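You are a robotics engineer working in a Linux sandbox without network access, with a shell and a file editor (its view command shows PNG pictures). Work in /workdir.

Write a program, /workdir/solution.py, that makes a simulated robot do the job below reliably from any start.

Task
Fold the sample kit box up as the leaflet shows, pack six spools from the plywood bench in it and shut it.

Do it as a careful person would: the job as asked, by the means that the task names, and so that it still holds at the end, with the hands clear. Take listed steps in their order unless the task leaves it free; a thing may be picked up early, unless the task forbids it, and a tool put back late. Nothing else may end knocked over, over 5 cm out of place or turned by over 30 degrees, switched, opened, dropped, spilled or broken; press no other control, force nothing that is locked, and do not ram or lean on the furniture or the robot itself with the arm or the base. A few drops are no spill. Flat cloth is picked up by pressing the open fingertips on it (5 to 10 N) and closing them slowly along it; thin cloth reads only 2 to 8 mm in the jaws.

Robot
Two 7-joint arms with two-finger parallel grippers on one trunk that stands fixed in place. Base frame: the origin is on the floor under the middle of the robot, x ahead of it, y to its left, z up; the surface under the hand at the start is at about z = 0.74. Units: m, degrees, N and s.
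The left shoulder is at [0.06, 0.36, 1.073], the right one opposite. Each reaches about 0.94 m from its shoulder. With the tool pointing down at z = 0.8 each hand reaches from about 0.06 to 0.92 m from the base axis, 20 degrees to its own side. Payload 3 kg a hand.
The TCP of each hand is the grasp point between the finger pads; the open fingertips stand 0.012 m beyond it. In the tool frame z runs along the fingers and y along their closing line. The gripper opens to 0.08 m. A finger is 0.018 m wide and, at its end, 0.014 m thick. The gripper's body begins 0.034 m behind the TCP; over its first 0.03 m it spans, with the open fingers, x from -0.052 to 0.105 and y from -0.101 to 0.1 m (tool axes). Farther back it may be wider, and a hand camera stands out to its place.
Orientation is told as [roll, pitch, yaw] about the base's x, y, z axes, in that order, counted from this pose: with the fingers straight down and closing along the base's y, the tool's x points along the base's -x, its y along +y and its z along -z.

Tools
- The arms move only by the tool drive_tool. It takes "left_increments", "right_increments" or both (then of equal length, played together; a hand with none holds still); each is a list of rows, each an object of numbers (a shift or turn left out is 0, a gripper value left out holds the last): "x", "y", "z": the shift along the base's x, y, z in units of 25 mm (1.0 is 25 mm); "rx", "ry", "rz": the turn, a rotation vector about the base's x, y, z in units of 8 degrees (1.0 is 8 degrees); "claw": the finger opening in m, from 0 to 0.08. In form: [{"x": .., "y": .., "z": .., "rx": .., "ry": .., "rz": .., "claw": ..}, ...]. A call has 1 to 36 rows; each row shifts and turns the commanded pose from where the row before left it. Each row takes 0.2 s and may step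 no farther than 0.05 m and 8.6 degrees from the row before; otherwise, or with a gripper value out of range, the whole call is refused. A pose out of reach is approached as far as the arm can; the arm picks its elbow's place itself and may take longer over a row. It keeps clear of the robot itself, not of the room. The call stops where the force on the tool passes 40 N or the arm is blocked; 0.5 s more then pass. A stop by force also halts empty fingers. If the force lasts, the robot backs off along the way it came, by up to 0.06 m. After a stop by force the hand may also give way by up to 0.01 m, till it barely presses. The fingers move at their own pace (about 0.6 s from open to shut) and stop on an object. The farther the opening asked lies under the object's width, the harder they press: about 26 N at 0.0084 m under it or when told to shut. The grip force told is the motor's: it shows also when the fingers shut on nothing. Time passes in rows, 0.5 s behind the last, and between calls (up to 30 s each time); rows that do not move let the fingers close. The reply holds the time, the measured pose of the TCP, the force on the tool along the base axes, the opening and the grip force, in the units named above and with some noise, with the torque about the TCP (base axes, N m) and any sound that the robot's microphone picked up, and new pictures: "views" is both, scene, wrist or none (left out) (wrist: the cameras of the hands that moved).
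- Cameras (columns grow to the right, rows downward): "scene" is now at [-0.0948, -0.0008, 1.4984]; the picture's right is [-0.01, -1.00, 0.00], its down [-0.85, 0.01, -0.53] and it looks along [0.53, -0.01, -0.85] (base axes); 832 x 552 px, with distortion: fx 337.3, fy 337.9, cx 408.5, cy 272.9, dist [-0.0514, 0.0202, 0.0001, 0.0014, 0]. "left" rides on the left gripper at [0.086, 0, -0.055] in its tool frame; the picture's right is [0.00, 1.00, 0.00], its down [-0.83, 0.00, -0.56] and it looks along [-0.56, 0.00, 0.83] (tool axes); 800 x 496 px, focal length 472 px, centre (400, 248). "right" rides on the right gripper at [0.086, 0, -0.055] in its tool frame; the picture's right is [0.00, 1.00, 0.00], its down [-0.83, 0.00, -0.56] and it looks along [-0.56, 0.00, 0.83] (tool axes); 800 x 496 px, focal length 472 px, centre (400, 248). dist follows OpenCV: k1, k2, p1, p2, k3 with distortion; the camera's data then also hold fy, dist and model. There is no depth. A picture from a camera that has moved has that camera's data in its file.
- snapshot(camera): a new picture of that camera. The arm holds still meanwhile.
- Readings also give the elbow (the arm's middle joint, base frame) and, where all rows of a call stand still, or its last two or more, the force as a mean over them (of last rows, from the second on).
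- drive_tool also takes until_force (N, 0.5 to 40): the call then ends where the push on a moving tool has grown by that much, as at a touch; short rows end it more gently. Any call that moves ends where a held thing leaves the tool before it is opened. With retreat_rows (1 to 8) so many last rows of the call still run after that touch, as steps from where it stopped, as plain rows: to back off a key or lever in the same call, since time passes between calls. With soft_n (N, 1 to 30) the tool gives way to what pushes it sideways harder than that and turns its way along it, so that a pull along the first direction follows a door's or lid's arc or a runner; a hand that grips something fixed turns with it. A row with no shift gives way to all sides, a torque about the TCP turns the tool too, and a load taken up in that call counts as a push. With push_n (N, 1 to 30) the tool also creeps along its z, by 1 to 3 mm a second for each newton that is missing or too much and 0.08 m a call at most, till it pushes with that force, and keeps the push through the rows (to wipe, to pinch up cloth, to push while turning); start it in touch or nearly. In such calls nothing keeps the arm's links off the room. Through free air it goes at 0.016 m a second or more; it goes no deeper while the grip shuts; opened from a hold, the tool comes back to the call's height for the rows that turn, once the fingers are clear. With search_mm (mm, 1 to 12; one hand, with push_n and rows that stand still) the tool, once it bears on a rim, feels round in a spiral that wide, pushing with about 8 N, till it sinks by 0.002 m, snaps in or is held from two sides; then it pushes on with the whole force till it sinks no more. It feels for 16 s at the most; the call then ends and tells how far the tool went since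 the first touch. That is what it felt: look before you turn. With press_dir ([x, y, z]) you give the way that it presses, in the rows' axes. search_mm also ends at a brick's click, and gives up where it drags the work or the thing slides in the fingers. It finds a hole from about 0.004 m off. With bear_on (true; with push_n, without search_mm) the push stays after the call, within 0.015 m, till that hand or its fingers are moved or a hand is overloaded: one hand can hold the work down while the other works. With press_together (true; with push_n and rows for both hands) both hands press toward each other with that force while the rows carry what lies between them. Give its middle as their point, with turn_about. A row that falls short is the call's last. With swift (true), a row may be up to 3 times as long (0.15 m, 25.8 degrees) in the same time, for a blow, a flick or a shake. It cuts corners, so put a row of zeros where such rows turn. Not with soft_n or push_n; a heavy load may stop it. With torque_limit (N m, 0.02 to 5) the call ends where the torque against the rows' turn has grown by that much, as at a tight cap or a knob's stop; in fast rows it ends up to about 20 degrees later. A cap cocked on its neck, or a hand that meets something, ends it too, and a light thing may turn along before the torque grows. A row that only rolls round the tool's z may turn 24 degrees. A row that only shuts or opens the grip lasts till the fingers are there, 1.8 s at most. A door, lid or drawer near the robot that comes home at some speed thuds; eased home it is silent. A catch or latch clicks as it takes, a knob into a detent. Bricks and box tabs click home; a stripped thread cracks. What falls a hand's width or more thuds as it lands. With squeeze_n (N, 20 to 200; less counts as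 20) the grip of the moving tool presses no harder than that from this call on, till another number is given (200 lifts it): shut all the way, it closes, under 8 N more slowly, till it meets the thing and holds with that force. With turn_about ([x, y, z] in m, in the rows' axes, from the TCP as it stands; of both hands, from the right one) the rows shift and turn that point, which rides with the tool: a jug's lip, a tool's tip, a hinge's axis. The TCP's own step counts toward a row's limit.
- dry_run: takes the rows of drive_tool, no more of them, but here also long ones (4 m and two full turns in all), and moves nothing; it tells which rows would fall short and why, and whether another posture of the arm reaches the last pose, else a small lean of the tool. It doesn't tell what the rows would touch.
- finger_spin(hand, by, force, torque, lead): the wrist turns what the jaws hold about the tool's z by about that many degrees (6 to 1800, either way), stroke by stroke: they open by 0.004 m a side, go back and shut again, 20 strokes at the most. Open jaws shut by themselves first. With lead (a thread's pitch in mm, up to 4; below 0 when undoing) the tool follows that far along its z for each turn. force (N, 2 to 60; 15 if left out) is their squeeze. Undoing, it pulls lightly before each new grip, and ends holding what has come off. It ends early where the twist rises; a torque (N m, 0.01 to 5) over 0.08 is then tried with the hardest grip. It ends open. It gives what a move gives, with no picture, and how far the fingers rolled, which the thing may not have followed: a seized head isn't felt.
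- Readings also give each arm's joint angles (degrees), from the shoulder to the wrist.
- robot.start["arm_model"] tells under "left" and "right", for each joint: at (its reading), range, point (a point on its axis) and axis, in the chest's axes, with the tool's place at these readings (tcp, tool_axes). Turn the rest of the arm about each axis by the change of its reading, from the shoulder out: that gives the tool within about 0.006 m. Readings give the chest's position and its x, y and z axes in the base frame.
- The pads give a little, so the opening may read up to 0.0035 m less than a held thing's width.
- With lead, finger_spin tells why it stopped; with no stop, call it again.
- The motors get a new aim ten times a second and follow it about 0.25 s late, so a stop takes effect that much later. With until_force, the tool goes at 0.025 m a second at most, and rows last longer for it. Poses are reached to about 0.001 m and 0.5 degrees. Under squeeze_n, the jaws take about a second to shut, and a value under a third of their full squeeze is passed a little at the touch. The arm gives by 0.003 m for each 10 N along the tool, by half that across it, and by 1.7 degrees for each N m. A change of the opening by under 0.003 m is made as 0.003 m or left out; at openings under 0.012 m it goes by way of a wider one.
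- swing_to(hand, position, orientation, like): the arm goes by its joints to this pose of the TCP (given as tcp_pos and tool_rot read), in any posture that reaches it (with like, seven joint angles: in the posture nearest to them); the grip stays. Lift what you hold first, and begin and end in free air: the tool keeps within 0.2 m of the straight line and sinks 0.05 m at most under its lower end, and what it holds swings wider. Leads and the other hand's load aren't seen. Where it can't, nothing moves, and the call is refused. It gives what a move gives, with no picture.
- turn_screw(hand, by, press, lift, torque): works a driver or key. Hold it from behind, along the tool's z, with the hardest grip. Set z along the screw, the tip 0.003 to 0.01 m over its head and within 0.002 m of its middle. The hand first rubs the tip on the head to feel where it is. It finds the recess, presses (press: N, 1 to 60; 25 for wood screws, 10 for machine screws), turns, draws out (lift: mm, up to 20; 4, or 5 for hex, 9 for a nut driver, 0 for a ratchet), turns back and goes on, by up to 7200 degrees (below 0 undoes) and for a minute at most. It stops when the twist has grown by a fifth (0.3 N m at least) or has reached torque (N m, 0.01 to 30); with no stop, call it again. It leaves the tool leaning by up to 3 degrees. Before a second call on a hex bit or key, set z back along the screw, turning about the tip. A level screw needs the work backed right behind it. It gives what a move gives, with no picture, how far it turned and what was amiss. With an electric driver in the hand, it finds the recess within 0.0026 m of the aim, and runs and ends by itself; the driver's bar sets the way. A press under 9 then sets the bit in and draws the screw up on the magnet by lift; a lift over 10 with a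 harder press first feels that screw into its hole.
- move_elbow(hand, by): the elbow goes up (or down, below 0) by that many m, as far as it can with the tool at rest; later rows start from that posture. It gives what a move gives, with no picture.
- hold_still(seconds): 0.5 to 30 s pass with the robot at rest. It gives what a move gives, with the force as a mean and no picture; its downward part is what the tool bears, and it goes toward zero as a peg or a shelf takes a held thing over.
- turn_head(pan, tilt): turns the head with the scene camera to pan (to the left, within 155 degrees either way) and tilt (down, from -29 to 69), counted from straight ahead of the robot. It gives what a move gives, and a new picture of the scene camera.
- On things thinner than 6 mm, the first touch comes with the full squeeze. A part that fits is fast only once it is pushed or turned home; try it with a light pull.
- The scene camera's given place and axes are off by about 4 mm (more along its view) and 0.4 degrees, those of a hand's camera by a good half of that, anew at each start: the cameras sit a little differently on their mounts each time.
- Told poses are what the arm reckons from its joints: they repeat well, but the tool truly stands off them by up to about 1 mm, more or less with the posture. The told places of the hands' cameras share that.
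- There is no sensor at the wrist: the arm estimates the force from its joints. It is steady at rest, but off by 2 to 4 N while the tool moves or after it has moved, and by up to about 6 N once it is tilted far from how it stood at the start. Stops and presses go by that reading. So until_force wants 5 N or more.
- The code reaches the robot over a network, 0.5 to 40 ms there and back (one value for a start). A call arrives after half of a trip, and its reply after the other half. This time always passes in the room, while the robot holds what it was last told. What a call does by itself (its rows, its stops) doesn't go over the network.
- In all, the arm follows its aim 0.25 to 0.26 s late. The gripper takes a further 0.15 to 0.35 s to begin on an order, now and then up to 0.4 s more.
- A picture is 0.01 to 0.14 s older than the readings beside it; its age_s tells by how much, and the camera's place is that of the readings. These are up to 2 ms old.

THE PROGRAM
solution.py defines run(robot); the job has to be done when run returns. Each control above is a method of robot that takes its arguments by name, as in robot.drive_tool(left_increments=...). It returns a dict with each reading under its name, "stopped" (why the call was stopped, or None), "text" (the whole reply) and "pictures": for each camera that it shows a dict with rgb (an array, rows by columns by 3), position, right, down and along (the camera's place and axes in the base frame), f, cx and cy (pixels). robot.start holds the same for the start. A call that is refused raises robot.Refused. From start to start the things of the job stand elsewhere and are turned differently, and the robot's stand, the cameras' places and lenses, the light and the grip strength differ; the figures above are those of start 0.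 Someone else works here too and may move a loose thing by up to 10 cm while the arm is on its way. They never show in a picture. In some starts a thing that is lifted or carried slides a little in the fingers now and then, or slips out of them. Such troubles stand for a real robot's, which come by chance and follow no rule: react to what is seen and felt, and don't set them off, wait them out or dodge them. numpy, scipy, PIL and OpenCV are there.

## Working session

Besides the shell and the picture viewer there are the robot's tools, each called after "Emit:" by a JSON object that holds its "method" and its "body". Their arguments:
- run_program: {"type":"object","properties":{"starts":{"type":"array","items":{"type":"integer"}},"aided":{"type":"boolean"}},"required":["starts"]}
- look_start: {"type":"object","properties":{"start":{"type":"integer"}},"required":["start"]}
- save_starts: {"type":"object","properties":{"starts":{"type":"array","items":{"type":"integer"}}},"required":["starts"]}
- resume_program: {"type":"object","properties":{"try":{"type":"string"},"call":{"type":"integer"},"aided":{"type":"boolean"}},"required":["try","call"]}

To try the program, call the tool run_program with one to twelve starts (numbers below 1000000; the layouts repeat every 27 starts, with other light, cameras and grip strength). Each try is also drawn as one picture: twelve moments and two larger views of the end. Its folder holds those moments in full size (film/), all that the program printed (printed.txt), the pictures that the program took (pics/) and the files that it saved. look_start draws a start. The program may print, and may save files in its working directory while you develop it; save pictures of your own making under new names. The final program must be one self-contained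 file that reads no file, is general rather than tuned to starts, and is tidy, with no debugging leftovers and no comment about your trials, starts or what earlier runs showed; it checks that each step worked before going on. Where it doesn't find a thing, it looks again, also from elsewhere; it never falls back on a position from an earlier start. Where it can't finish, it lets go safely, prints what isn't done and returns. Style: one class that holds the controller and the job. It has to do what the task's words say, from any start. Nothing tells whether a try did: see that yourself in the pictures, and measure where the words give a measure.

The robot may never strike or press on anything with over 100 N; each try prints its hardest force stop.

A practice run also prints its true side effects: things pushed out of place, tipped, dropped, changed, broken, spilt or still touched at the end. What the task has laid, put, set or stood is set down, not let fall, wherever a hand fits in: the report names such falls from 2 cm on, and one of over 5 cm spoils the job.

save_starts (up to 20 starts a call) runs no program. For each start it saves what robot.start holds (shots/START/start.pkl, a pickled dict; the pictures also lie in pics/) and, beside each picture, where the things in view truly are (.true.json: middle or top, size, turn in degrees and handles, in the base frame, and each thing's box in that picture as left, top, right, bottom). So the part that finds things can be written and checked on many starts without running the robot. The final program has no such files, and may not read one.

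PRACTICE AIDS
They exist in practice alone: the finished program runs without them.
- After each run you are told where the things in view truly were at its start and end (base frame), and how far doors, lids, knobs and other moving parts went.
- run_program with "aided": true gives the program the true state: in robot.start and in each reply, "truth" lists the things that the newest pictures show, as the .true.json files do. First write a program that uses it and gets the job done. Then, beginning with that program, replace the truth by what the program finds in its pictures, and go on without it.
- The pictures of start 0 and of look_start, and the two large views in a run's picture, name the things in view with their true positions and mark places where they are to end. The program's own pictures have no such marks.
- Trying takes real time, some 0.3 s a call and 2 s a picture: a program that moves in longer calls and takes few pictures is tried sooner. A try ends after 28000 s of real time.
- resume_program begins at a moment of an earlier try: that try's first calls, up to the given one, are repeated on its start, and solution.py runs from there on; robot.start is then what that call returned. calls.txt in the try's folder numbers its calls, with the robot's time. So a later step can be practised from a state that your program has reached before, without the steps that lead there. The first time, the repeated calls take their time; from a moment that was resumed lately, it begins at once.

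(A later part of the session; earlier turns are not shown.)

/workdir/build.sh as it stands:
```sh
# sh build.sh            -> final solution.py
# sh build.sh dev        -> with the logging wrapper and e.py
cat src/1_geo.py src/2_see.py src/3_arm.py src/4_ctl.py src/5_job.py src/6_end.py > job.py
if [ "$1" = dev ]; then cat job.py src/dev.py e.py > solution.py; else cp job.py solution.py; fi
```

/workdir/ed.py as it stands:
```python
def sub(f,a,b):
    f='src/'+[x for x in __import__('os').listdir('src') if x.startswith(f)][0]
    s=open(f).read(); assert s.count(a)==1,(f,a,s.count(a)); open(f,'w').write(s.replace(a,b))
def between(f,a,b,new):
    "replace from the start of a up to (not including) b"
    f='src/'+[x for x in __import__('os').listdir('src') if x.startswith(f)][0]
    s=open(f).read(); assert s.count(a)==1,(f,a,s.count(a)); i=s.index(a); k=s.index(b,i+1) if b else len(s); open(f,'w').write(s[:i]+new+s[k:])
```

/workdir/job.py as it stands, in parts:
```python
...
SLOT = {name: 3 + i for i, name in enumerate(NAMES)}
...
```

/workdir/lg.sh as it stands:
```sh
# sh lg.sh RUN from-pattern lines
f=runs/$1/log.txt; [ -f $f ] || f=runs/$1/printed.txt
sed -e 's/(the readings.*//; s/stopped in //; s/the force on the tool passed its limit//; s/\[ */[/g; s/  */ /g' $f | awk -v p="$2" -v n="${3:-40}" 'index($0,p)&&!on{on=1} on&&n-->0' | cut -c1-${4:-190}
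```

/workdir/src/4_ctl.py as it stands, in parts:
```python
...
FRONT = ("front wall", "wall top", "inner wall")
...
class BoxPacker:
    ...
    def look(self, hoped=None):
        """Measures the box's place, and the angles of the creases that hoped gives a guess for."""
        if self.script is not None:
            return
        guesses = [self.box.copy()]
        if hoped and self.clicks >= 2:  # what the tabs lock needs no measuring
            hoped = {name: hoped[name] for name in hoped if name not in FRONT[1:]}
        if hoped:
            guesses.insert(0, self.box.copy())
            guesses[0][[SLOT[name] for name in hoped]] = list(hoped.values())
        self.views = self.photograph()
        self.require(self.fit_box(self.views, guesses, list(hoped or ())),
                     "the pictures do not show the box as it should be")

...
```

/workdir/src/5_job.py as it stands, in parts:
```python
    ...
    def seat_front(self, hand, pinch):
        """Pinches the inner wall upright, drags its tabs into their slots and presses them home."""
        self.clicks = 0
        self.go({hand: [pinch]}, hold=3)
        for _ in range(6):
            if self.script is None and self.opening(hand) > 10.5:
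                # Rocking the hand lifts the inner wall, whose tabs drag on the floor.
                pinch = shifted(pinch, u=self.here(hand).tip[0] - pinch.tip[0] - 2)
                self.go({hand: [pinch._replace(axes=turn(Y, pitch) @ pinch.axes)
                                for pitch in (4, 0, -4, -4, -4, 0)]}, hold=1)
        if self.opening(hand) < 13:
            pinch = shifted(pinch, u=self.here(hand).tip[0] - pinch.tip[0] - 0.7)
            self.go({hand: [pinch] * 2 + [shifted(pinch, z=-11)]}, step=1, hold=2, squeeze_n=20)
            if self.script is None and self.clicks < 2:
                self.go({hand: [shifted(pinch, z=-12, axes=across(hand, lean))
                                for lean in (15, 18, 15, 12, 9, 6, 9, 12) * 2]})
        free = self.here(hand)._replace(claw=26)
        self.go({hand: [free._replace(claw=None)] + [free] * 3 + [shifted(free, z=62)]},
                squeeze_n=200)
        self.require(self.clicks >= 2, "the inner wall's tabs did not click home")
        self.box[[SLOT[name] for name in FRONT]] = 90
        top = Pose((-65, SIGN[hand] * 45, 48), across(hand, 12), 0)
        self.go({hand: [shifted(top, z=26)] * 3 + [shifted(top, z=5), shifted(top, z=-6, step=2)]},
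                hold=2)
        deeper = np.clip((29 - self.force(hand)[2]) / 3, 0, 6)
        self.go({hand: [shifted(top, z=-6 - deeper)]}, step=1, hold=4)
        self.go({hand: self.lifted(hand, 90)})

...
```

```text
truly, parts that move: sample kit box right front ear turns from 90 (shut) to 0 (open) degrees: -0 at the start, -28 to 149.8 on the way, 86.3 at the end; sample kit box right side turns from 90 (shut) to 0 (open) degrees: 0 at the start, 0 to 146.6 on the way, 83.5 at the end; sample kit box right back ear turns from 90 (shut) to 0 (open) degrees: 0 at the start, -27.9 to 149.5 on the way, 86.1 at the end; sample kit box front wall turns from 90 (shut) to 0 (open) degrees: -0 at the start, -0 to 0.2 on the way, 0.2 at the end; sample kit box left back ear turns from 90 (shut) to 0 (open) degrees: 0 at the start, -12.7 to 150 on the way, 87.2 at the end; sample kit box wall top turns from 90 (shut) to 0 (open) degrees: -0 at the start, -0 to -0 on the way, -0 at the end; sample kit box left side turns from 90 (shut) to 0 (open) degrees: 0 at the start, 0 to 146.5 on the way, 86 at the end; sample kit box inner wall turns from 90 (shut) to 0 (open) degrees: -0 at the start, -0 to -0 on the way, -0 at the end
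rolling the front in: the pictures do not show the box as it should be
rolling the front in: the pictures do not show the box as it should be
rolling the front in: the pictures do not show the box as it should be
rolling the front in: stopped in row 11 (right hand): the force on the tool passed its limit at 40 N 
Not done: rolling the front in, and all that follows it.
end call 183 t322 cpu31

start 4: the program ran to its end; ended at 317 s after 185 calls; force stops 1, the hardest at 40 N; side effects: none; picture: runs/052_start4/film.png
truly, at the start (base frame, m): sample kit box middle [0.399, -0.04, 0.741], turned -86.0 degrees; spool middle [0.512, 0.244, 0.752], turned -30.0 degrees; sample kit box inside top [0.401, -0.04, 0.743], turned -86.0 degrees; spool middle [0.46, 0.159, 0.752], turned -42.0 degrees; spool middle [0.263, -0.266, 0.752], turned -1.0 degrees; spool middle [0.289, 0.189, 0.752], turned -67.0 degrees; spool middle [0.325, -0.345, 0.752], turned -8.0 degrees; spool middle [0.396, -0.277, 0.752], turned 7.0 degrees; sample kit box left lid wing middle [0.576, 0.078, 0.741], turned to 0.0 degrees (shut 90.0, open 0.0); sample kit box left back ear middle [0.484, 0.082, 0.741], turned to 0.0 degrees (shut 90.0, open 0.0); box leaflet middle [0.782, -0.044, 0.873], turned -90.0 degrees; sample kit box lid middle [0.58, -0.028, 0.741], turned to 0.0 degrees (shut 90.0, open 0.0); sample kit box lid flap middle [0.664, -0.022, 0.741], turned to 0.0 degrees (shut 90.0, open 0.0); sample kit box back wall middle [0.492, -0.034, 0.741], turned to -0.0 degrees (shut 90.0, open 0.0); sample kit box right back ear middle [0.5, -0.149, 0.741], turned to 0.0 degrees (shut 90.0, open 0.0); sample kit box left side middle [0.392, 0.076, 0.741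], turned to 0.0 degrees (shut 90.0, open 0.0)
truly, at the end (base frame, m): sample kit box middle [0.402, -0.042, 0.742], turned -86.0 degrees; spool middle [0.512, 0.244, 0.752], turned -30.0 degrees; sample kit box inside top [0.403, -0.042, 0.743], turned -86.0 degrees; spool middle [0.46, 0.159, 0.752], turned -42.0 degrees; spool middle [0.263, -0.266, 0.752], turned -1.0 degrees; spool middle [0.289, 0.189, 0.752], turned -67.0 degrees; spool middle [0.325, -0.345, 0.752], turned -8.0 degrees; spool middle [0.396, -0.277, 0.752], turned 7.0 degrees; sample kit box right side middle [0.408, -0.137, 0.763], turned to 86.6 degrees (shut 90.0, open 0.0); sample kit box left side middle [0.395, 0.052, 0.763], turned to 87.5 degrees (shut 90.0, open 0.0); sample kit box left back ear middle [0.466, 0.033, 0.764], turned to 86.3 degrees (shut 90.0, open 0.0); sample kit box right back ear middle [0.476, -0.108, 0.764], turned to 86.3 degrees (shut 90.0, open 0.0); sample kit box left lid wing middle [0.578, 0.076, 0.742], turned to 0.4 degrees (shut 90.0, open 0.0); sample kit box right front ear middle [0.337, -0.115, 0.765], turned to 86.2 degrees (shut 90.0, open 0.0); sample kit box right lid wing middle [0.593, -0.135, 0.742], turned to 0.5 degrees (shut 90.0, open 0.0); sample kit box left front ear middle [0.327, 0.021, 0.764], turned to 86.1 degrees (shut 90.0, open 0.0)
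truly, parts that move: sample kit box left lid wing turns from 90 (shut) to 0 (open) degrees: 0 at the start, 0 to 0.4 on the way, 0.4 at the end; sample kit box left back ear turns from 90 (shut) to 0 (open) degrees: 0 at the start, -42.7 to 149.4 on the way, 86.3 at the end; sample kit box lid turns from 90 (shut) to 0 (open) degrees: 0 at the start, -0.1 to 0.3 on the way, 0.1 at the end; sample kit box lid flap turns from 90 (shut) to 0 (open) degrees: 0 at the start, 0 to 0.1 on the way, 0.1 at the end; sample kit box back wall turns from 90 (shut) to 0 (open) degrees: -0 at the start, -0.3 to 0.1 on the way, -0.1 at the end; sample kit box right back ear turns from 90 (shut) to 0 (open) degrees: 0 at the start, -34.5 to 149.6 on the way, 86.3 at the end; sample kit box left side turns from 90 (shut) to 0 (open) degrees: 0 at the start, -0.1 to 150 on the way, 87.5 at the end; sample kit box right side turns from 90 (shut) to 0 (open) degrees: 0 at the start, 0 to 148.1 on the way, 86.6 at the end
rolling the front in: the pictures do not show the box as it should be
rolling the front in: the pictures do not show the box as it should be
rolling the front in: the pictures do not show the box as it should be
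rolling the front in: the pictures do not show the box as it should be
Not done: rolling the front in, and all that follows it.
end call 185 t317 cpu30

start 5: the program ran to its end; ended at 356 s after 194 calls; force stops 0; side effects: none; picture: runs/052_start5/film.png
truly, at the start (base frame, m): sample kit box middle [0.418, 0.0, 0.741], turned -70.0 degrees; spool middle [0.502, -0.192, 0.752], turned 44.0 degrees; sample kit box inside top [0.42, 0.0, 0.743], turned -70.0 degrees; spool middle [0.331, -0.187, 0.752], turned 3.0 degrees; spool middle [0.509, 0.251, 0.752], turned -78.0 degrees; spool middle [0.419, 0.307, 0.752], turned -28.0 degrees; spool middle [0.409, -0.194, 0.752], turned 4.0 degrees; spool middle [0.349, 0.224, 0.752], turned -112.0 degrees; sample kit box left lid wing middle [0.556, 0.162, 0.741], turned to 0.0 degrees (shut 90.0, open 0.0); sample kit box left back ear middle [0.466, 0.14, 0.741], turned to 0.0 degrees (shut 90.0, open 0.0); sample kit box lid middle [0.589, 0.061, 0.741], turned to 0.0 degrees (shut 90.0, open 0.0); sample kit box lid flap middle [0.668, 0.09, 0.741], turned to 0.0 degrees (shut 90.0, open 0.0); sample kit box right back ear middle [0.545, -0.077, 0.741], turned to 0.0 degrees (shut 90.0, open 0.0); sample kit box back wall middle [0.506, 0.031, 0.741], turned to -0.0 degrees (shut 90.0, open 0.0); sample kit box left side middle [0.379, 0.108, 0.741], turned to 0.0 degrees (shut 90.0, open 0.0); sample kit box right side middle [0.458, -0.109, 0.741], turned to 0.0 degrees (shut 90.0, open 0.0)
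truly, at the end (base frame, m): sample kit box middle [0.419, 0.01, 0.742], turned -68.0 degrees; spool middle [0.502, -0.192, 0.752], turned 44.0 degrees; sample kit box inside top [0.42, 0.011, 0.743], turned -68.0 degrees; spool middle [0.331, -0.187, 0.752], turned 3.0 degrees; spool middle [0.509, 0.251, 0.752], turned -78.0 degrees; spool middle [0.419, 0.307, 0.752], turned -28.0 degrees; spool middle [0.409, -0.194, 0.752], turned 4.0 degrees; spool middle [0.349, 0.224, 0.752], turned -112.0 degrees; sample kit box left lid wing middle [0.551, 0.176, 0.742], turned to 0.5 degrees (shut 90.0, open 0.0); sample kit box left back ear middle [0.459, 0.102, 0.764], turned to 83.2 degrees (shut 90.0, open 0.0); sample kit box right side middle [0.454, -0.078, 0.763], turned to 87.4 degrees (shut 90.0, open 0.0); sample kit box left side middle [0.384, 0.099, 0.763], turned to 87.3 degrees (shut 90.0, open 0.0); sample kit box right front ear middle [0.379, -0.079, 0.764], turned to 86.2 degrees (shut 90.0, open 0.0); sample kit box right back ear middle [0.51, -0.029, 0.764], turned to 85.7 degrees (shut 90.0, open 0.0); sample kit box lid middle [0.587, 0.077, 0.742], turned to -0.0 degrees (shut 90.0, open 0.0); sample kit box back wall middle [0.505, 0.045, 0.742], turned to 0.0 degrees (shut 90.0, open 0.0)
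truly, parts that move: sample kit box left lid wing turns from 90 (shut) to 0 (open) degrees: 0 at the start, 0 to 0.5 on the way, 0.5 at the end; sample kit box left back ear turns from 90 (shut) to 0 (open) degrees: 0 at the start, -12.8 to 148.7 on the way, 83.2 at the end; sample kit box lid turns from 90 (shut) to 0 (open) degrees: 0 at the start, -0.1 to 0.6 on the way, -0 at the end; sample kit box lid flap turns from 90 (shut) to 0 (open) degrees: 0 at the start, 0 to 0.1 on the way, 0.1 at the end; sample kit box right back ear turns from 90 (shut) to 0 (open) degrees: 0 at the start, -12.9 to 148.6 on the way, 85.7 at the end; sample kit box back wall turns from 90 (shut) to 0 (open) degrees: -0 at the start, -0.8 to 0.2 on the way, 0 at the end; sample kit box left side turns from 90 (shut) to 0 (open) degrees: 0 at the start, 0 to 146.4 on the way, 87.3 at the end; sample kit box right side turns from 90 (shut) to 0 (open) degrees: 0 at the start, 0 to 146.5 on the way, 87.4 at the end
rolling the front in: the pictures do not show the box as it should be
rolling the front in: the inner wall's tabs did not click home
rolling the front in: the inner wall's tabs did not click home
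rolling the front in: the pictures do not show the box as it should be
Not done: rolling the front in, and all that follows it.
end call 194 t356 cpu27

start 6: the program ran to its end; ended at 368 s after 198 calls; force stops 0; side effects: none; picture: runs/052_start6/film.png
truly, at the start (base frame, m): sample kit box middle [0.375, 0.012, 0.741], turned -75.0 degrees; spool middle [0.268, 0.187, 0.752], turned -70.0 degrees; sample kit box inside top [0.376, 0.012, 0.743], turned -75.0 degrees; spool middle [0.361, 0.208, 0.752], turned -94.0 degrees; spool middle [0.519, -0.243, 0.752], turned 64.0 degrees; spool middle [0.441, -0.331, 0.752], turned 44.0 degrees; spool middle [0.443, 0.193, 0.752], turned -44.0 degrees; spool middle [0.265, -0.224, 0.752], turned -49.0 degrees; sample kit box left lid wing middle [0.525, 0.161, 0.741], turned to 0.0 degrees (shut 90.0, open 0.0); sample kit box lid flap middle [0.631, 0.08, 0.741], turned to 0.0 degrees (shut 90.0, open 0.0); sample kit box right back ear middle [0.494, -0.076, 0.741], turned to 0.0 degrees (shut 90.0, open 0.0); sample kit box lid middle [0.55, 0.058, 0.741], turned to 0.0 degrees (shut 90.0, open 0.0); sample kit box right lid wing middle [0.58, -0.043, 0.741], turned to 0.0 degrees (shut 90.0, open 0.0); box leaflet middle [0.789, -0.03, 0.873], turned -90.0 degrees; sample kit box left back ear middle [0.435, 0.147, 0.741], turned to 0.0 degrees (shut 90.0, open 0.0); sample kit box right side middle [0.405, -0.1, 0.741], turned to 0.0 degrees (shut 90.0, open 0.0)
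truly, at the end (base frame, m): sample kit box middle [0.377, 0.023, 0.741], turned -73.0 degrees; spool middle [0.268, 0.187, 0.752], turned -70.0 degrees; sample kit box inside top [0.379, 0.024, 0.743], turned -73.0 degrees; spool middle [0.361, 0.208, 0.752], turned -94.0 degrees; spool middle [0.519, -0.243, 0.752], turned 64.0 degrees; spool middle [0.441, -0.331, 0.752], turned 44.0 degrees; spool middle [0.443, 0.193, 0.752], turned -44.0 degrees; spool middle [0.265, -0.224, 0.752], turned -49.0 degrees; sample kit box left lid wing middle [0.522, 0.178, 0.742], turned to 0.4 degrees (shut 90.0, open 0.0); sample kit box left back ear middle [0.424, 0.112, 0.764], turned to 84.0 degrees (shut 90.0, open 0.0); sample kit box right side middle [0.405, -0.067, 0.763], turned to 88.1 degrees (shut 90.0, open 0.0); sample kit box left side middle [0.349, 0.114, 0.763], turned to 87.1 degrees (shut 90.0, open 0.0); sample kit box right back ear middle [0.465, -0.023, 0.764], turned to 85.8 degrees (shut 90.0, open 0.0); sample kit box right front ear middle [0.33, -0.062, 0.764], turned to 86.5 degrees (shut 90.0, open 0.0); sample kit box lid middle [0.55, 0.077, 0.742], turned to -0.0 degrees (shut 90.0, open 0.0); sample kit box back wall middle [0.466, 0.051, 0.742], turned to 0.0 degrees (shut 90.0, open 0.0)
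truly, parts that move: sample kit box left lid wing turns from 90 (shut) to 0 (open) degrees: 0 at the start, 0 to 0.4 on the way, 0.4 at the end; sample kit box lid flap turns from 90 (shut) to 0 (open) degrees: 0 at the start, 0 to 0.1 on the way, 0.1 at the end; sample kit box right back ear turns from 90 (shut) to 0 (open) degrees: 0 at the start, -33.9 to 148.7 on the way, 85.8 at the end; sample kit box lid turns from 90 (shut) to 0 (open) degrees: 0 at the start, -0.1 to 0.7 on the way, -0 at the end; sample kit box right lid wing turns from 90 (shut) to 0 (open) degrees: 0 at the start, 0 to 0.5 on the way, 0.4 at the end; sample kit box left back ear turns from 90 (shut) to 0 (open) degrees: 0 at the start, -28.8 to 148.7 on the way, 84 at the end; sample kit box right side turns from 90 (shut) to 0 (open) degrees: 0 at the start, 0 to 147.9 on the way, 88.1 at the end; sample kit box left side turns from 90 (shut) to 0 (open) degrees: 0 at the start, 0 to 146.8 on the way, 87.1 at the end
rolling the front in: the inner wall's tabs did not click home
rolling the front in: the pictures do not show the box as it should be
rolling the front in: the pictures do not show the box as it should be
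rolling the front in: the inner wall's tabs did not click home
Not done: rolling the front in, and all that follows it.
end call 198 t368 cpu29

start 7: the program ran to its end; ended at 309 s after 178 calls; force stops 0; side effects: none; picture: runs/052_start7/film.png
truly, at the start (base frame, m): sample kit box middle [0.576, 0.013, 0.741], turned -85.0 degrees; spool middle [0.598, -0.302, 0.752], turned 30.0 degrees; sample kit box inside top [0.578, 0.013, 0.743], turned -85.0 degrees; spool middle [0.505, -0.229, 0.752], turned -19.0 degrees; spool middle [0.631, -0.2, 0.752], turned 38.0 degrees; spool middle [0.501, 0.255, 0.752], turned -96.0 degrees; spool middle [0.667, 0.229, 0.752], turned -35.0 degrees; spool middle [0.643, 0.309, 0.752], turned -46.0 degrees; sample kit box right side middle [0.585, -0.103, 0.741], turned to 0.0 degrees (shut 90.0, open 0.0); sample kit box right front ear middle [0.49, -0.11, 0.741], turned to -0.0 degrees (shut 90.0, open 0.0); sample kit box right back ear middle [0.678, -0.095, 0.741], turned to 0.0 degrees (shut 90.0, open 0.0); sample kit box front wall middle [0.483, 0.005, 0.741], turned to -0.0 degrees (shut 90.0, open 0.0); sample kit box wall top middle [0.458, 0.003, 0.741], turned to -0.0 degrees (shut 90.0, open 0.0); sample kit box inner wall middle [0.434, 0.001, 0.741], turned to 0.0 degrees (shut 90.0, open 0.0); sample kit box left side middle [0.566, 0.128, 0.741], turned to 0.0 degrees (shut 90.0, open 0.0); sample kit box back wall middle [0.669, 0.02, 0.741], turned to -0.0 degrees (shut 90.0, open 0.0)
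truly, at the end (base frame, m): sample kit box middle [0.579, 0.013, 0.742], turned -85.0 degrees; spool middle [0.598, -0.302, 0.752], turned 30.0 degrees; sample kit box inside top [0.581, 0.013, 0.743], turned -85.0 degrees; spool middle [0.505, -0.229, 0.752], turned -19.0 degrees; spool middle [0.631, -0.2, 0.752], turned 38.0 degrees; spool middle [0.501, 0.255, 0.752], turned -96.0 degrees; spool middle [0.667, 0.229, 0.752], turned -35.0 degrees; spool middle [0.643, 0.309, 0.752], turned -46.0 degrees; sample kit box left side middle [0.572, 0.108, 0.763], turned to 85.8 degrees (shut 90.0, open 0.0); sample kit box right side middle [0.587, -0.082, 0.763], turned to 85.8 degrees (shut 90.0, open 0.0); sample kit box left back ear middle [0.643, 0.09, 0.765], turned to 86.1 degrees (shut 90.0, open 0.0); sample kit box right front ear middle [0.515, -0.061, 0.765], turned to 86.5 degrees (shut 90.0, open 0.0); sample kit box right back ear middle [0.654, -0.053, 0.765], turned to 86.5 degrees (shut 90.0, open 0.0); sample kit box left front ear middle [0.504, 0.076, 0.765], turned to 86.5 degrees (shut 90.0, open 0.0); sample kit box left lid wing middle [0.754, 0.133, 0.742], turned to 0.4 degrees (shut 90.0, open 0.0); sample kit box right lid wing middle [0.771, -0.078, 0.742], turned to 0.5 degrees (shut 90.0, open 0.0)
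truly, parts that move: sample kit box right side turns from 90 (shut) to 0 (open) degrees: 0 at the start, 0 to 146.4 on the way, 85.8 at the end; sample kit box right front ear turns from 90 (shut) to 0 (open) degrees: -0 at the start, -27.9 to 150.1 on the way, 86.5 at the end; sample kit box right back ear turns from 90 (shut) to 0 (open) degrees: 0 at the start, -13 to 150.1 on the way, 86.5 at the end; sample kit box front wall turns from 90 (shut) to 0 (open) degrees: -0 at the start, -0 to 0.3 on the way, 0.3 at the end; sample kit box wall top turns from 90 (shut) to 0 (open) degrees: -0 at the start, -0 to -0 on the way, -0 at the end; sample kit box inner wall turns from 90 (shut) to 0 (open) degrees: 0 at the start, 0 to 0 on the way, -0 at the end; sample kit box left side turns from 90 (shut) to 0 (open) degrees: 0 at the start, 0 to 146.4 on the way, 85.8 at the end; sample kit box back wall turns from 90 (shut) to 0 (open) degrees: -0 at the start, -0.9 to 0.1 on the way, -0.3 at the end
rolling the front in: the pictures do not show the box as it should be
rolling the front in: the pictures do not show the box as it should be
rolling the front in: the pictures do not show the box as it should be
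rolling the front in: the pictures do not show the box as it should be
Not done: rolling the front in, and all that follows it.
end call 178 t309 cpu30

start 8: the program ran to its end; ended at 310 s after 179 calls; force stops 0; side effects: none; picture: runs/052_start8/film.png
truly, at the start (base frame, m): sample kit box middle [0.466, -0.116, 0.741], turned -97.0 degrees; spool middle [0.432, -0.277, 0.752], turned 12.0 degrees; sample kit box inside top [0.467, -0.117, 0.743], turned -97.0 degrees; spool middle [0.558, 0.121, 0.752], turned -32.0 degrees; spool middle [0.525, -0.395, 0.752], turned 46.0 degrees; spool middle [0.611, 0.196, 0.752], turned -104.0 degrees; spool middle [0.516, -0.3, 0.752], turned 41.0 degrees; spool middle [0.332, 0.14, 0.752], turned -60.0 degrees; sample kit box right side middle [0.451, -0.231, 0.741], turned to 0.0 degrees (shut 90.0, open 0.0); sample kit box right back ear middle [0.543, -0.243, 0.741], turned to 0.0 degrees (shut 90.0, open 0.0); sample kit box right front ear middle [0.356, -0.219, 0.741], turned to -0.0 degrees (shut 90.0, open 0.0); sample kit box left back ear middle [0.572, -0.014, 0.741], turned to 0.0 degrees (shut 90.0, open 0.0); sample kit box left side middle [0.48, -0.002, 0.741], turned to 0.0 degrees (shut 90.0, open 0.0); sample kit box right lid wing middle [0.634, -0.245, 0.741], turned to 0.0 degrees (shut 90.0, open 0.0); sample kit box back wall middle [0.558, -0.128, 0.741], turned to -0.0 degrees (shut 90.0, open 0.0); sample kit box left lid wing middle [0.662, -0.035, 0.741], turned to 0.0 degrees (shut 90.0, open 0.0)
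truly, at the end (base frame, m): sample kit box middle [0.47, -0.118, 0.742], turned -98.0 degrees; spool middle [0.432, -0.277, 0.752], turned 12.0 degrees; sample kit box inside top [0.472, -0.118, 0.743], turned -98.0 degrees; spool middle [0.558, 0.121, 0.752], turned -32.0 degrees; spool middle [0.525, -0.395, 0.752], turned 46.0 degrees; spool middle [0.611, 0.196, 0.752], turned -104.0 degrees; spool middle [0.516, -0.3, 0.752], turned 41.0 degrees; spool middle [0.332, 0.14, 0.752], turned -60.0 degrees; sample kit box left side middle [0.482, -0.023, 0.763], turned to 85.6 degrees (shut 90.0, open 0.0); sample kit box right side middle [0.457, -0.212, 0.763], turned to 86.7 degrees (shut 90.0, open 0.0); sample kit box right back ear middle [0.53, -0.197, 0.764], turned to 85.8 degrees (shut 90.0, open 0.0); sample kit box left front ear middle [0.409, -0.04, 0.765], turned to 86.0 degrees (shut 90.0, open 0.0); sample kit box left back ear middle [0.548, -0.056, 0.765], turned to 86.0 degrees (shut 90.0, open 0.0); sample kit box right front ear middle [0.391, -0.176, 0.764], turned to 86.1 degrees (shut 90.0, open 0.0); sample kit box right lid wing middle [0.638, -0.247, 0.742], turned to 0.5 degrees (shut 90.0, open 0.0); sample kit box back wall middle [0.562, -0.13, 0.742], turned to -0.1 degrees (shut 90.0, open 0.0)
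truly, parts that move: sample kit box right side turns from 90 (shut) to 0 (open) degrees: 0 at the start, 0 to 148.4 on the way, 86.7 at the end; sample kit box right back ear turns from 90 (shut) to 0 (open) degrees: 0 at the start, -17.1 to 148.8 on the way, 85.8 at the end; sample kit box right front ear turns from 90 (shut) to 0 (open) degrees: -0 at the start, -36.3 to 149.4 on the way, 86.1 at the end; sample kit box left back ear turns from 90 (shut) to 0 (open) degrees: 0 at the start, -13 to 149.6 on the way, 86 at the end; sample kit box left side turns from 90 (shut) to 0 (open) degrees: 0 at the start, 0 to 146.7 on the way, 85.6 at the end; sample kit box right lid wing turns from 90 (shut) to 0 (open) degrees: 0 at the start, 0 to 0.5 on the way, 0.5 at the end; sample kit box back wall turns from 90 (shut) to 0 (open) degrees: -0 at the start, -0.7 to 0.2 on the way, -0.1 at the end; sample kit box left lid wing turns from 90 (shut) to 0 (open) degrees: 0 at the start, 0 to 0.3 on the way, 0.3 at the end
rolling the front in: the pictures do not show the box as it should be
rolling the front in: the pictures do not show the box as it should be
rolling the front in: the pictures do not show the box as it should be
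rolling the front in: the pictures do not show the box as it should be
Not done: rolling the front in, and all that follows it.
end call 179 t310 cpu34

start 9: the program ran to its end; ended at 315 s after 177 calls; force stops 0; side effects: none; picture: runs/052_start9/film.png
truly, at the start (base frame, m): sample kit box middle [0.446, -0.106, 0.741], turned -87.0 degrees; spool middle [0.459, -0.312, 0.752], turned 70.0 degrees; sample kit box inside top [0.448, -0.105, 0.743], turned -87.0 degrees; spool middle [0.385, 0.148, 0.752], turned -99.0 degrees; spool middle [0.352, -0.283, 0.752], turned -38.0 degrees; spool middle [0.339, -0.371, 0.752], turned 16.0 degrees; spool middle [0.309, 0.127, 0.752], turned -68.0 degrees; spool middle [0.507, 0.129, 0.752], turned -32.0 degrees; sample kit box right side middle [0.452, -0.221, 0.741], turned to 0.0 degrees (shut 90.0, open 0.0); sample kit box left side middle [0.44, 0.01, 0.741], turned to 0.0 degrees (shut 90.0, open 0.0); sample kit box left back ear middle [0.533, 0.014, 0.741], turned to 0.0 degrees (shut 90.0, open 0.0); sample kit box right front ear middle [0.356, -0.226, 0.741], turned to -0.0 degrees (shut 90.0, open 0.0); sample kit box right back ear middle [0.544, -0.216, 0.741], turned to 0.0 degrees (shut 90.0, open 0.0); sample kit box left front ear middle [0.345, 0.005, 0.741], turned to -0.0 degrees (shut 90.0, open 0.0); sample kit box left lid wing middle [0.624, 0.009, 0.741], turned to 0.0 degrees (shut 90.0, open 0.0); sample kit box back wall middle [0.539, -0.101, 0.741], turned to -0.0 degrees (shut 90.0, open 0.0)
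truly, at the end (base frame, m): sample kit box middle [0.449, -0.108, 0.742], turned -87.0 degrees; spool middle [0.459, -0.312, 0.752], turned 70.0 degrees; sample kit box inside top [0.451, -0.108, 0.743], turned -87.0 degrees; spool middle [0.385, 0.148, 0.752], turned -99.0 degrees; spool middle [0.352, -0.283, 0.752], turned -38.0 degrees; spool middle [0.339, -0.371, 0.752], turned 16.0 degrees; spool middle [0.309, 0.127, 0.752], turned -68.0 degrees; spool middle [0.507, 0.129, 0.752], turned -32.0 degrees; sample kit box left side middle [0.444, -0.013, 0.763], turned to 87.2 degrees (shut 90.0, open 0.0); sample kit box right side middle [0.454, -0.204, 0.763], turned to 86.0 degrees (shut 90.0, open 0.0); sample kit box left back ear middle [0.515, -0.034, 0.764], turned to 86.0 degrees (shut 90.0, open 0.0); sample kit box right back ear middle [0.523, -0.176, 0.765], turned to 86.2 degrees (shut 90.0, open 0.0); sample kit box right front ear middle [0.383, -0.18, 0.765], turned to 86.4 degrees (shut 90.0, open 0.0); sample kit box left front ear middle [0.376, -0.044, 0.764], turned to 86.4 degrees (shut 90.0, open 0.0); sample kit box left lid wing middle [0.627, 0.007, 0.742], turned to 0.3 degrees (shut 90.0, open 0.0); sample kit box right lid wing middle [0.638, -0.204, 0.742], turned to 0.5 degrees (shut 90.0, open 0.0)
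truly, parts that move: sample kit box right side turns from 90 (shut) to 0 (open) degrees: 0 at the start, 0 to 146.6 on the way, 86 at the end; sample kit box left side turns from 90 (shut) to 0 (open) degrees: 0 at the start, 0 to 148.6 on the way, 87.2 at the end; sample kit box left back ear turns from 90 (shut) to 0 (open) degrees: 0 at the start, -17.3 to 148.8 on the way, 86 at the end; sample kit box right front ear turns from 90 (shut) to 0 (open) degrees: -0 at the start, -28.2 to 149.7 on the way, 86.4 at the end; sample kit box right back ear turns from 90 (shut) to 0 (open) degrees: 0 at the start, -12.9 to 149.3 on the way, 86.2 at the end; sample kit box left front ear turns from 90 (shut) to 0 (open) degrees: -0 at the start, -36.8 to 149.9 on the way, 86.4 at the end; sample kit box left lid wing turns from 90 (shut) to 0 (open) degrees: 0 at the start, 0 to 0.3 on the way, 0.3 at the end; sample kit box back wall turns from 90 (shut) to 0 (open) degrees: -0 at the start, -1.2 to 0.1 on the way, -0.3 at the end
rolling the front in: the pictures do not show the box as it should be
rolling the front in: the pictures do not show the box as it should be
rolling the front in: the pictures do not show the box as it should be
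rolling the front in: the pictures do not show the box as it should be
Not done: rolling the front in, and all that follows it.
end call 177 t315 cpu39

start 11: the program ran to its end; ended at 393 s after 209 calls; force stops 2, the hardest at 40 N; side effects: none; picture: runs/052_start11/film.png
truly, at the start (base frame, m): sample kit box middle [0.38, -0.089, 0.741], turned -79.0 degrees; spool middle [0.323, -0.329, 0.752], turned -16.0 degrees; sample kit box inside top [0.381, -0.088, 0.743], turned -79.0 degrees; spool middle [0.505, 0.114, 0.752], turned -91.0 degrees; spool middle [0.409, 0.124, 0.752], turned -16.0 degrees; spool middle [0.415, -0.452, 0.752], turned 4.0 degrees; spool middle [0.282, 0.12, 0.752], turned -99.0 degrees; spool middle [0.479, -0.369, 0.752], turned 42.0 degrees; sample kit box left back ear middle [0.448, 0.042, 0.741], turned to 0.0 degrees (shut 90.0, open 0.0); sample kit box left lid wing middle [0.54, 0.05, 0.741], turned to 0.0 degrees (shut 90.0, open 0.0); sample kit box back wall middle [0.471, -0.071, 0.741], turned to -0.0 degrees (shut 90.0, open 0.0); sample kit box lid middle [0.557, -0.054, 0.741], turned to 0.0 degrees (shut 90.0, open 0.0); sample kit box left side middle [0.357, 0.025, 0.741], turned to 0.0 degrees (shut 90.0, open 0.0); sample kit box lid flap middle [0.639, -0.038, 0.741], turned to 0.0 degrees (shut 90.0, open 0.0); sample kit box right side middle [0.402, -0.202, 0.741], turned to 0.0 degrees (shut 90.0, open 0.0); sample kit box right front ear middle [0.308, -0.22, 0.741], turned to -0.0 degrees (shut 90.0, open 0.0)
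truly, at the end (base frame, m): sample kit box middle [0.384, -0.098, 0.742], turned -80.0 degrees; spool middle [0.323, -0.329, 0.752], turned -16.0 degrees; sample kit box inside top [0.386, -0.098, 0.743], turned -80.0 degrees; spool middle [0.505, 0.114, 0.752], turned -91.0 degrees; spool middle [0.409, 0.124, 0.752], turned -16.0 degrees; spool middle [0.415, -0.452, 0.752], turned 4.0 degrees; spool middle [0.282, 0.12, 0.752], turned -99.0 degrees; spool middle [0.479, -0.369, 0.752], turned 42.0 degrees; sample kit box left lid wing middle [0.547, 0.039, 0.742], turned to 0.7 degrees (shut 90.0, open 0.0); sample kit box left back ear middle [0.441, -0.016, 0.764], turned to 86.2 degrees (shut 90.0, open 0.0); sample kit box right side middle [0.402, -0.191, 0.763], turned to 87.9 degrees (shut 90.0, open 0.0); sample kit box left side middle [0.368, -0.005, 0.763], turned to 88.1 degrees (shut 90.0, open 0.0); sample kit box right back ear middle [0.466, -0.155, 0.764], turned to 84.8 degrees (shut 90.0, open 0.0); sample kit box right front ear middle [0.328, -0.177, 0.764], turned to 86.3 degrees (shut 90.0, open 0.0); sample kit box right lid wing middle [0.584, -0.169, 0.742], turned to 0.5 degrees (shut 90.0, open 0.0); sample kit box back wall middle [0.476, -0.081, 0.742], turned to 0.0 degrees (shut 90.0, open 0.0)
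truly, parts that move: sample kit box left back ear turns from 90 (shut) to 0 (open) degrees: 0 at the start, -15.7 to 149.8 on the way, 86.2 at the end; sample kit box left lid wing turns from 90 (shut) to 0 (open) degrees: 0 at the start, 0 to 0.7 on the way, 0.7 at the end; sample kit box back wall turns from 90 (shut) to 0 (open) degrees: -0 at the start, -1.4 to 0.3 on the way, 0 at the end; sample kit box lid turns from 90 (shut) to 0 (open) degrees: 0 at the start, -0.1 to 1.1 on the way, -0 at the end; sample kit box left side turns from 90 (shut) to 0 (open) degrees: 0 at the start, 0 to 147.9 on the way, 88.1 at the end; sample kit box lid flap turns from 90 (shut) to 0 (open) degrees: 0 at the start, 0 to 0.2 on the way, 0.2 at the end; sample kit box right side turns from 90 (shut) to 0 (open) degrees: 0 at the start, 0 to 147.5 on the way, 87.9 at the end; sample kit box right front ear turns from 90 (shut) to 0 (open) degrees: -0 at the start, -32.2 to 149.6 on the way, 86.3 at the end
folding the right ears: a pose was out of reach
rolling the front in: the inner wall's tabs did not click home
rolling the front in: the pictures do not show the box as it should be
rolling the front in: the pictures do not show the box as it should be
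rolling the front in: the pictures do not show the box as it should be
Not done: rolling the front in, and all that follows it.
end call 209 t393 cpu48

start 12: the program ran to its end; ended at 332 s after 190 calls; force stops 1, the hardest at 40 N; side effects: none; picture: runs/052_start12/film.png
truly, at the start (base frame, m): sample kit box middle [0.428, -0.055, 0.741], turned -103.0 degrees; spool middle [0.351, -0.272, 0.752], turned -44.0 degrees; sample kit box inside top [0.429, -0.055, 0.743], turned -103.0 degrees; spool middle [0.476, 0.142, 0.752], turned -7.0 degrees; spool middle [0.315, 0.191, 0.752], turned -100.0 degrees; spool middle [0.385, 0.12, 0.752], turned -107.0 degrees; spool middle [0.544, -0.298, 0.752], turned 9.0 degrees; spool middle [0.496, -0.373, 0.752], turned 3.0 degrees; sample kit box left back ear middle [0.543, 0.038, 0.741], turned to 0.0 degrees (shut 90.0, open 0.0); sample kit box left side middle [0.453, 0.058, 0.741], turned to 0.0 degrees (shut 90.0, open 0.0); sample kit box left lid wing middle [0.63, 0.008, 0.741], turned to 0.0 degrees (shut 90.0, open 0.0); sample kit box left front ear middle [0.36, 0.079, 0.741], turned to -0.0 degrees (shut 90.0, open 0.0); sample kit box right back ear middle [0.493, -0.188, 0.741], turned to 0.0 degrees (shut 90.0, open 0.0); sample kit box right lid wing middle [0.584, -0.198, 0.741], turned to 0.0 degrees (shut 90.0, open 0.0); sample kit box back wall middle [0.519, -0.075, 0.741], turned to -0.0 degrees (shut 90.0, open 0.0); sample kit box lid middle [0.605, -0.094, 0.741], turned to 0.0 degrees (shut 90.0, open 0.0)
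truly, at the end (base frame, m): sample kit box middle [0.432, -0.059, 0.741], turned -104.0 degrees; spool middle [0.351, -0.272, 0.752], turned -44.0 degrees; sample kit box inside top [0.434, -0.06, 0.743], turned -104.0 degrees; spool middle [0.476, 0.142, 0.752], turned -7.0 degrees; spool middle [0.315, 0.191, 0.752], turned -100.0 degrees; spool middle [0.385, 0.12, 0.752], turned -107.0 degrees; spool middle [0.544, -0.298, 0.752], turned 9.0 degrees; spool middle [0.496, -0.373, 0.752], turned 3.0 degrees; sample kit box left side middle [0.455, 0.032, 0.763], turned to 88.5 degrees (shut 90.0, open 0.0); sample kit box right back ear middle [0.483, -0.144, 0.764], turned to 85.6 degrees (shut 90.0, open 0.0); sample kit box right side middle [0.41, -0.151, 0.763], turned to 88.4 degrees (shut 90.0, open 0.0); sample kit box right lid wing middle [0.585, -0.206, 0.742], turned to 0.4 degrees (shut 90.0, open 0.0); sample kit box left front ear middle [0.381, 0.023, 0.764], turned to 86.3 degrees (shut 90.0, open 0.0); sample kit box left back ear middle [0.517, -0.008, 0.764], turned to 86.2 degrees (shut 90.0, open 0.0); sample kit box right front ear middle [0.348, -0.108, 0.764], turned to 86.5 degrees (shut 90.0, open 0.0); sample kit box back wall middle [0.523, -0.082, 0.742], turned to 0.1 degrees (shut 90.0, open 0.0)
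truly, parts that move: sample kit box left back ear turns from 90 (shut) to 0 (open) degrees: 0 at the start, -36.9 to 149.5 on the way, 86.2 at the end; sample kit box left side turns from 90 (shut) to 0 (open) degrees: 0 at the start, 0 to 148.6 on the way, 88.5 at the end; sample kit box left lid wing turns from 90 (shut) to 0 (open) degrees: 0 at the start, 0 to 0.3 on the way, 0.3 at the end; sample kit box left front ear turns from 90 (shut) to 0 (open) degrees: -0 at the start, -36.9 to 149.6 on the way, 86.3 at the end; sample kit box right back ear turns from 90 (shut) to 0 (open) degrees: 0 at the start, -17.8 to 149.4 on the way, 85.6 at the end; sample kit box right lid wing turns from 90 (shut) to 0 (open) degrees: 0 at the start, 0 to 0.5 on the way, 0.4 at the end; sample kit box back wall turns from 90 (shut) to 0 (open) degrees: -0 at the start, -1 to 0.4 on the way, 0.1 at the end; sample kit box lid turns from 90 (shut) to 0 (open) degrees: 0 at the start, -0.3 to 0.8 on the way, -0.2 at the end
rolling the front in: the inner wall's tabs did not click home
rolling the front in: the pictures do not show the box as it should be
rolling the front in: the pictures do not show the box as it should be
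rolling the front in: the pictures do not show the box as it should be
Not done: rolling the front in, and all that follows it.
end call 190 t332 cpu30

start 13: the program ran to its end; ended at 332 s after 193 calls; force stops 0; side effects: none; picture: runs/052_start13/film.png
truly, at the start (base frame, m): sample kit box middle [0.495, 0.022, 0.741], turned -109.0 degrees; spool middle [0.642, -0.217, 0.752], turned 0.0 degrees; sample kit box inside top [0.497, 0.021, 0.743], turned -109.0 degrees; spool middle [0.482, -0.186, 0.752], turned 14.0 degrees; spool middle [0.398, 0.217, 0.752], turned -102.0 degrees; spool middle [0.509, -0.294, 0.752], turned -12.0 degrees; spool middle [0.475, 0.294, 0.752], turned -44.0 degrees; spool middle [0.554, 0.24, 0.752], turned -38.0 degrees; sample kit box left front ear middle [0.442, 0.162, 0.741], turned to -0.0 degrees (shut 90.0, open 0.0); sample kit box left side middle [0.532, 0.132, 0.741], turned to 0.0 degrees (shut 90.0, open 0.0); sample kit box front wall middle [0.407, 0.052, 0.741], turned to -0.0 degrees (shut 90.0, open 0.0); sample kit box left back ear middle [0.62, 0.102, 0.741], turned to 0.0 degrees (shut 90.0, open 0.0); sample kit box wall top middle [0.383, 0.06, 0.741], turned to -0.0 degrees (shut 90.0, open 0.0); sample kit box inner wall middle [0.36, 0.067, 0.741], turned to 0.0 degrees (shut 90.0, open 0.0); sample kit box right lid wing middle [0.636, -0.137, 0.741], turned to 0.0 degrees (shut 90.0, open 0.0); sample kit box right back ear middle [0.546, -0.117, 0.741], turned to 0.0 degrees (shut 90.0, open 0.0)
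truly, at the end (base frame, m): sample kit box middle [0.499, 0.018, 0.741], turned -110.0 degrees; spool middle [0.642, -0.217, 0.752], turned 0.0 degrees; sample kit box inside top [0.501, 0.017, 0.743], turned -110.0 degrees; spool middle [0.482, -0.186, 0.752], turned 14.0 degrees; spool middle [0.398, 0.217, 0.752], turned -102.0 degrees; spool middle [0.509, -0.294, 0.752], turned -12.0 degrees; spool middle [0.475, 0.294, 0.752], turned -44.0 degrees; spool middle [0.554, 0.24, 0.752], turned -38.0 degrees; sample kit box left side middle [0.531, 0.107, 0.763], turned to 87.7 degrees (shut 90.0, open 0.0); sample kit box right side middle [0.467, -0.072, 0.763], turned to 86.7 degrees (shut 90.0, open 0.0); sample kit box right back ear middle [0.542, -0.073, 0.764], turned to 84.1 degrees (shut 90.0, open 0.0); sample kit box left front ear middle [0.456, 0.105, 0.764], turned to 86.2 degrees (shut 90.0, open 0.0); sample kit box right lid wing middle [0.637, -0.143, 0.742], turned to 0.6 degrees (shut 90.0, open 0.0); sample kit box left back ear middle [0.589, 0.061, 0.764], turned to 85.8 degrees (shut 90.0, open 0.0); sample kit box right front ear middle [0.411, -0.023, 0.765], turned to 86.4 degrees (shut 90.0, open 0.0); sample kit box front wall middle [0.411, 0.049, 0.742], turned to 0.0 degrees (shut 90.0, open 0.0)
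truly, parts that move: sample kit box left front ear turns from 90 (shut) to 0 (open) degrees: -0 at the start, -30.7 to 149.4 on the way, 86.2 at the end; sample kit box left side turns from 90 (shut) to 0 (open) degrees: 0 at the start, 0 to 147.2 on the way, 87.7 at the end; sample kit box front wall turns from 90 (shut) to 0 (open) degrees: -0 at the start, -0 to 0.4 on the way, 0 at the end; sample kit box left back ear turns from 90 (shut) to 0 (open) degrees: 0 at the start, -30.6 to 148.3 on the way, 85.8 at the end; sample kit box wall top turns from 90 (shut) to 0 (open) degrees: -0 at the start, -0 to -0 on the way, -0 at the end; sample kit box inner wall turns from 90 (shut) to 0 (open) degrees: 0 at the start, 0 to 0 on the way, -0 at the end; sample kit box right lid wing turns from 90 (shut) to 0 (open) degrees: 0 at the start, 0 to 0.7 on the way, 0.6 at the end; sample kit box right back ear turns from 90 (shut) to 0 (open) degrees: 0 at the start, -12.1 to 147.7 on the way, 84.1 at the end
rolling the front in: the inner wall's tabs did not click home
rolling the front in: the pictures do not show the box as it should be
rolling the front in: the pictures do not show the box as it should be
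rolling the front in: the pictures do not show the box as it should be
Not done: rolling the front in, and all that follows it.
end call 193 t332 cpu28
```

```bash
cd /workdir && python3 - <<'E'
from ed import *
sub('5','''        self.box[[SLOT[name] for name in FRONT]] = 90
''','')
between('4','''        guesses = [self.box.copy()]
        if hoped and''','''        if hoped:
''','''        if hoped and self.clicks >= 2:  # what the tabs lock needs no measuring
            self.box[[SLOT[name] for name in FRONT[1:]]] = 90
            hoped = {name: hoped[name] for name in hoped if name not in FRONT[1:]}
        guesses = [self.box.copy()]
''')
E
sh build.sh dev; grep -l "hardest press" runs/052_*/log.txt; sh lg.sh 052_start11 "== folding the right ears" 30 200; for r in runs/052_*; do echo $r $(grep -c STOP $r/log.txt) $(grep "== rolling" $r/log.txt) $(grep -h "spools" $r/log.txt | head -2); done
```

```text
== folding the right ears (call 98, t172)
 fold_ears['right', ['back', 'front'], 'lid', 10, 0] merits[-38, -23, -44, -34]
101 t184 L[169.7 80.5 64.9] F[-2 0 1] o49.8 R[108.5 -109.2 74.2] F[-2 -2 0] o43.7 
 fit@104 ok 418/444 [383.2 -90.2 739.6 11.2] err[1.2 -0.2 0.2] t0
105 t188 L[170.3 80. 4.9] F[-7 3 22] o49.8 
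106 t191 (l F[-6 2 21]) R[108.5 -94.7 26.1] F[1 -2 -2] o2.2 
107 t193 (l F[-5 3 21]) R[88.6 -59.6 26.5] F[0 -2 -1] o2.2 right hand out of reach, approached as far as the arm can: row 9 (row 9: the arm would meet the other arm; short by 0.002 m and 3.0 degrees) 
folding the right ears: a pose was out of reach
108 t197 (l F[-5 2 21]) R[88.3 -58.8 77.7] F[-2 -1 0] o12.3 
109 t201 L[170.1 90.9 47.2] F[-2 0 1] o59.9 
110 t203 L[133.7 226.3 230.9] F[-1 -2 -1] o59.9 R[36.9 -261.3 237. ] F[-1 0 -1] o12.3 
111 t204 L[133.7 226.5 238.1] F[0 -1 -1] o59.9 
114 t209 L[133.7 228.1 238.4] F[1 1 1] o79.8 R[36.7 -262.1 238. ] F[-1 2 0] o79.8 
 fit@117 ok** 1088/1159 [381.3 -91.9 739.6 11.4] err[1.3 0.1 -0.6] t0 rfe=-15(-15)[72/74] rbe=28(28)[44/44]
 fold_ears['right', ['back', 'front'], 'lid', 10, 1] merits[-19, 1, -47, -39]
121 t224 L[170.9 79.9 64.6] F[0 2 1] o49.8 R[103.5 -75.5 74.1] F[0 0 1] o44.0 
 fit@124 ok 458/486 [381.2 -91.8 739.6 11.5] err[1.2 0.2 -0.5] t0
125 t228 L[170.4 79.7 4.9] F[-6 4 20] o49.8 
126 t231 (l F[-6 4 20]) R[103. -75.6 26.1] F[2 -1 0] o2.2 
127 t235 (l F[-5 3 19]) R[33.8 -73.8 26.3] F[1 1 0] o2.2 
128 t240 wait (l F[-5 3 19]) 
129 t243 (l F[-4 2 18]) R[60.7 -54.6 69.4] F[0 0 -1] o16.2 
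130 t247 (l F[-4 1 18]) R[-113.9 -95.1 26.6] F[-2 -3 3] o2.2 
131 t252 (l F[-3 -1 16]) R[-28.8 -70.7 26.6] F[3 3 -1] o2.2 
132 t256 wait (l F[-4 0 18]) 
133 t260 (l F[-3 -2 17]) R[-61.7 -50. 69.7] F[0 0 0] o16.2 
134 t261 L[170.9 77.6 80.3] F[-1 -1 0] o49.8 
135 t263 L[136.7 224.7 238. ] F[-1 1 0] o49.8 R[36.9 -261.8 237.8] F[0 -1 0] o16.2 
138 t267 L[136.7 227.6 238. ] F[-1 0 1] o79.8 R[37. -262.9 238.3] F[1 -1 0] o80.1 
 fit@141 ok*** 1090/1187 [381.9 -93.2 739.6 11.4] err[0.9 -0.2 0.4] t0 rfe=86(86)[46/48] rbe=87(86)[54/67]
runs/052_start0 1 == rolling the front in (call 116, t217)
runs/052_start1 1 == rolling the front in (call 123, t213) spools 6 err[1.6 0.5 3.1 3.1 2.4 2. ] true 6 tilts [0, 0, 0, 0, 0, 0]
runs/052_start11 2 == rolling the front in (call 141, t267) spools 6 err[1.2 0.3 1.3 2.2 2.3 3.8] true 6 tilts [0, 0, 0, 0, 0, 0]
runs/052_start12 1 == rolling the front in (call 116, t213)
runs/052_start13 0 == rolling the front in (call 118, t215) spools 6 err[0.3 1.8 0.9 6.8 1.5 1.1] true 6 tilts [0, 0, 0, 0, 0, 0]
runs/052_start2 1 == rolling the front in (call 120, t216) spools 6 err[0.9 1.4 0.9 1.1 1.9 3.5] true 6 tilts [0, 0, 0, 0, 0, 0]
runs/052_start4 1 == rolling the front in (call 117, t217)
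runs/052_start5 0 == rolling the front in (call 117, t215) spools 6 err[1.6 2.6 0.6 0.6 2.6 3.6] true 6 tilts [0, 0, 0, 0, 0, 0] spools 6 err[ 92.6 2.7 0.5 170.8 2.4 3.4] true 4 tilts [0, 0, 0, 0]
runs/052_start6 0 == rolling the front in (call 117, t220) spools 6 err[0.5 2.4 1.1 1.1 1.1 3.3] true 6 tilts [0, 0, 0, 0, 0, 0] spools 6 err[1.6 1. 1.4 1.9 1.9 4.1] true 6 tilts [0, 0, 0, 0, 0, 0]
runs/052_start7 0 == rolling the front in (call 117, t213) spools 6 err[1.5 1.3 1. 1.5 3.1 0.1] true 6 tilts [0, 0, 0, 0, 0, 0] spools 6 err[0.6 1.8 0.9 0.6 3.4 1.4] true 6 tilts [0, 0, 0, 0, 0, 0]
runs/052_start8 0 == rolling the front in (call 119, t219)
runs/052_start9 0 == rolling the front in (call 116, t212) spools 6 err[2.6 1.2 2.4 0.7 3. 3.4] true 6 tilts [0, 0, 0, 0, 0, 0] spools 6 err[2.3 1.3 2.7 0.8 3.2 3.5] true 6 tilts [0, 0, 0, 0, 0, 0]
```

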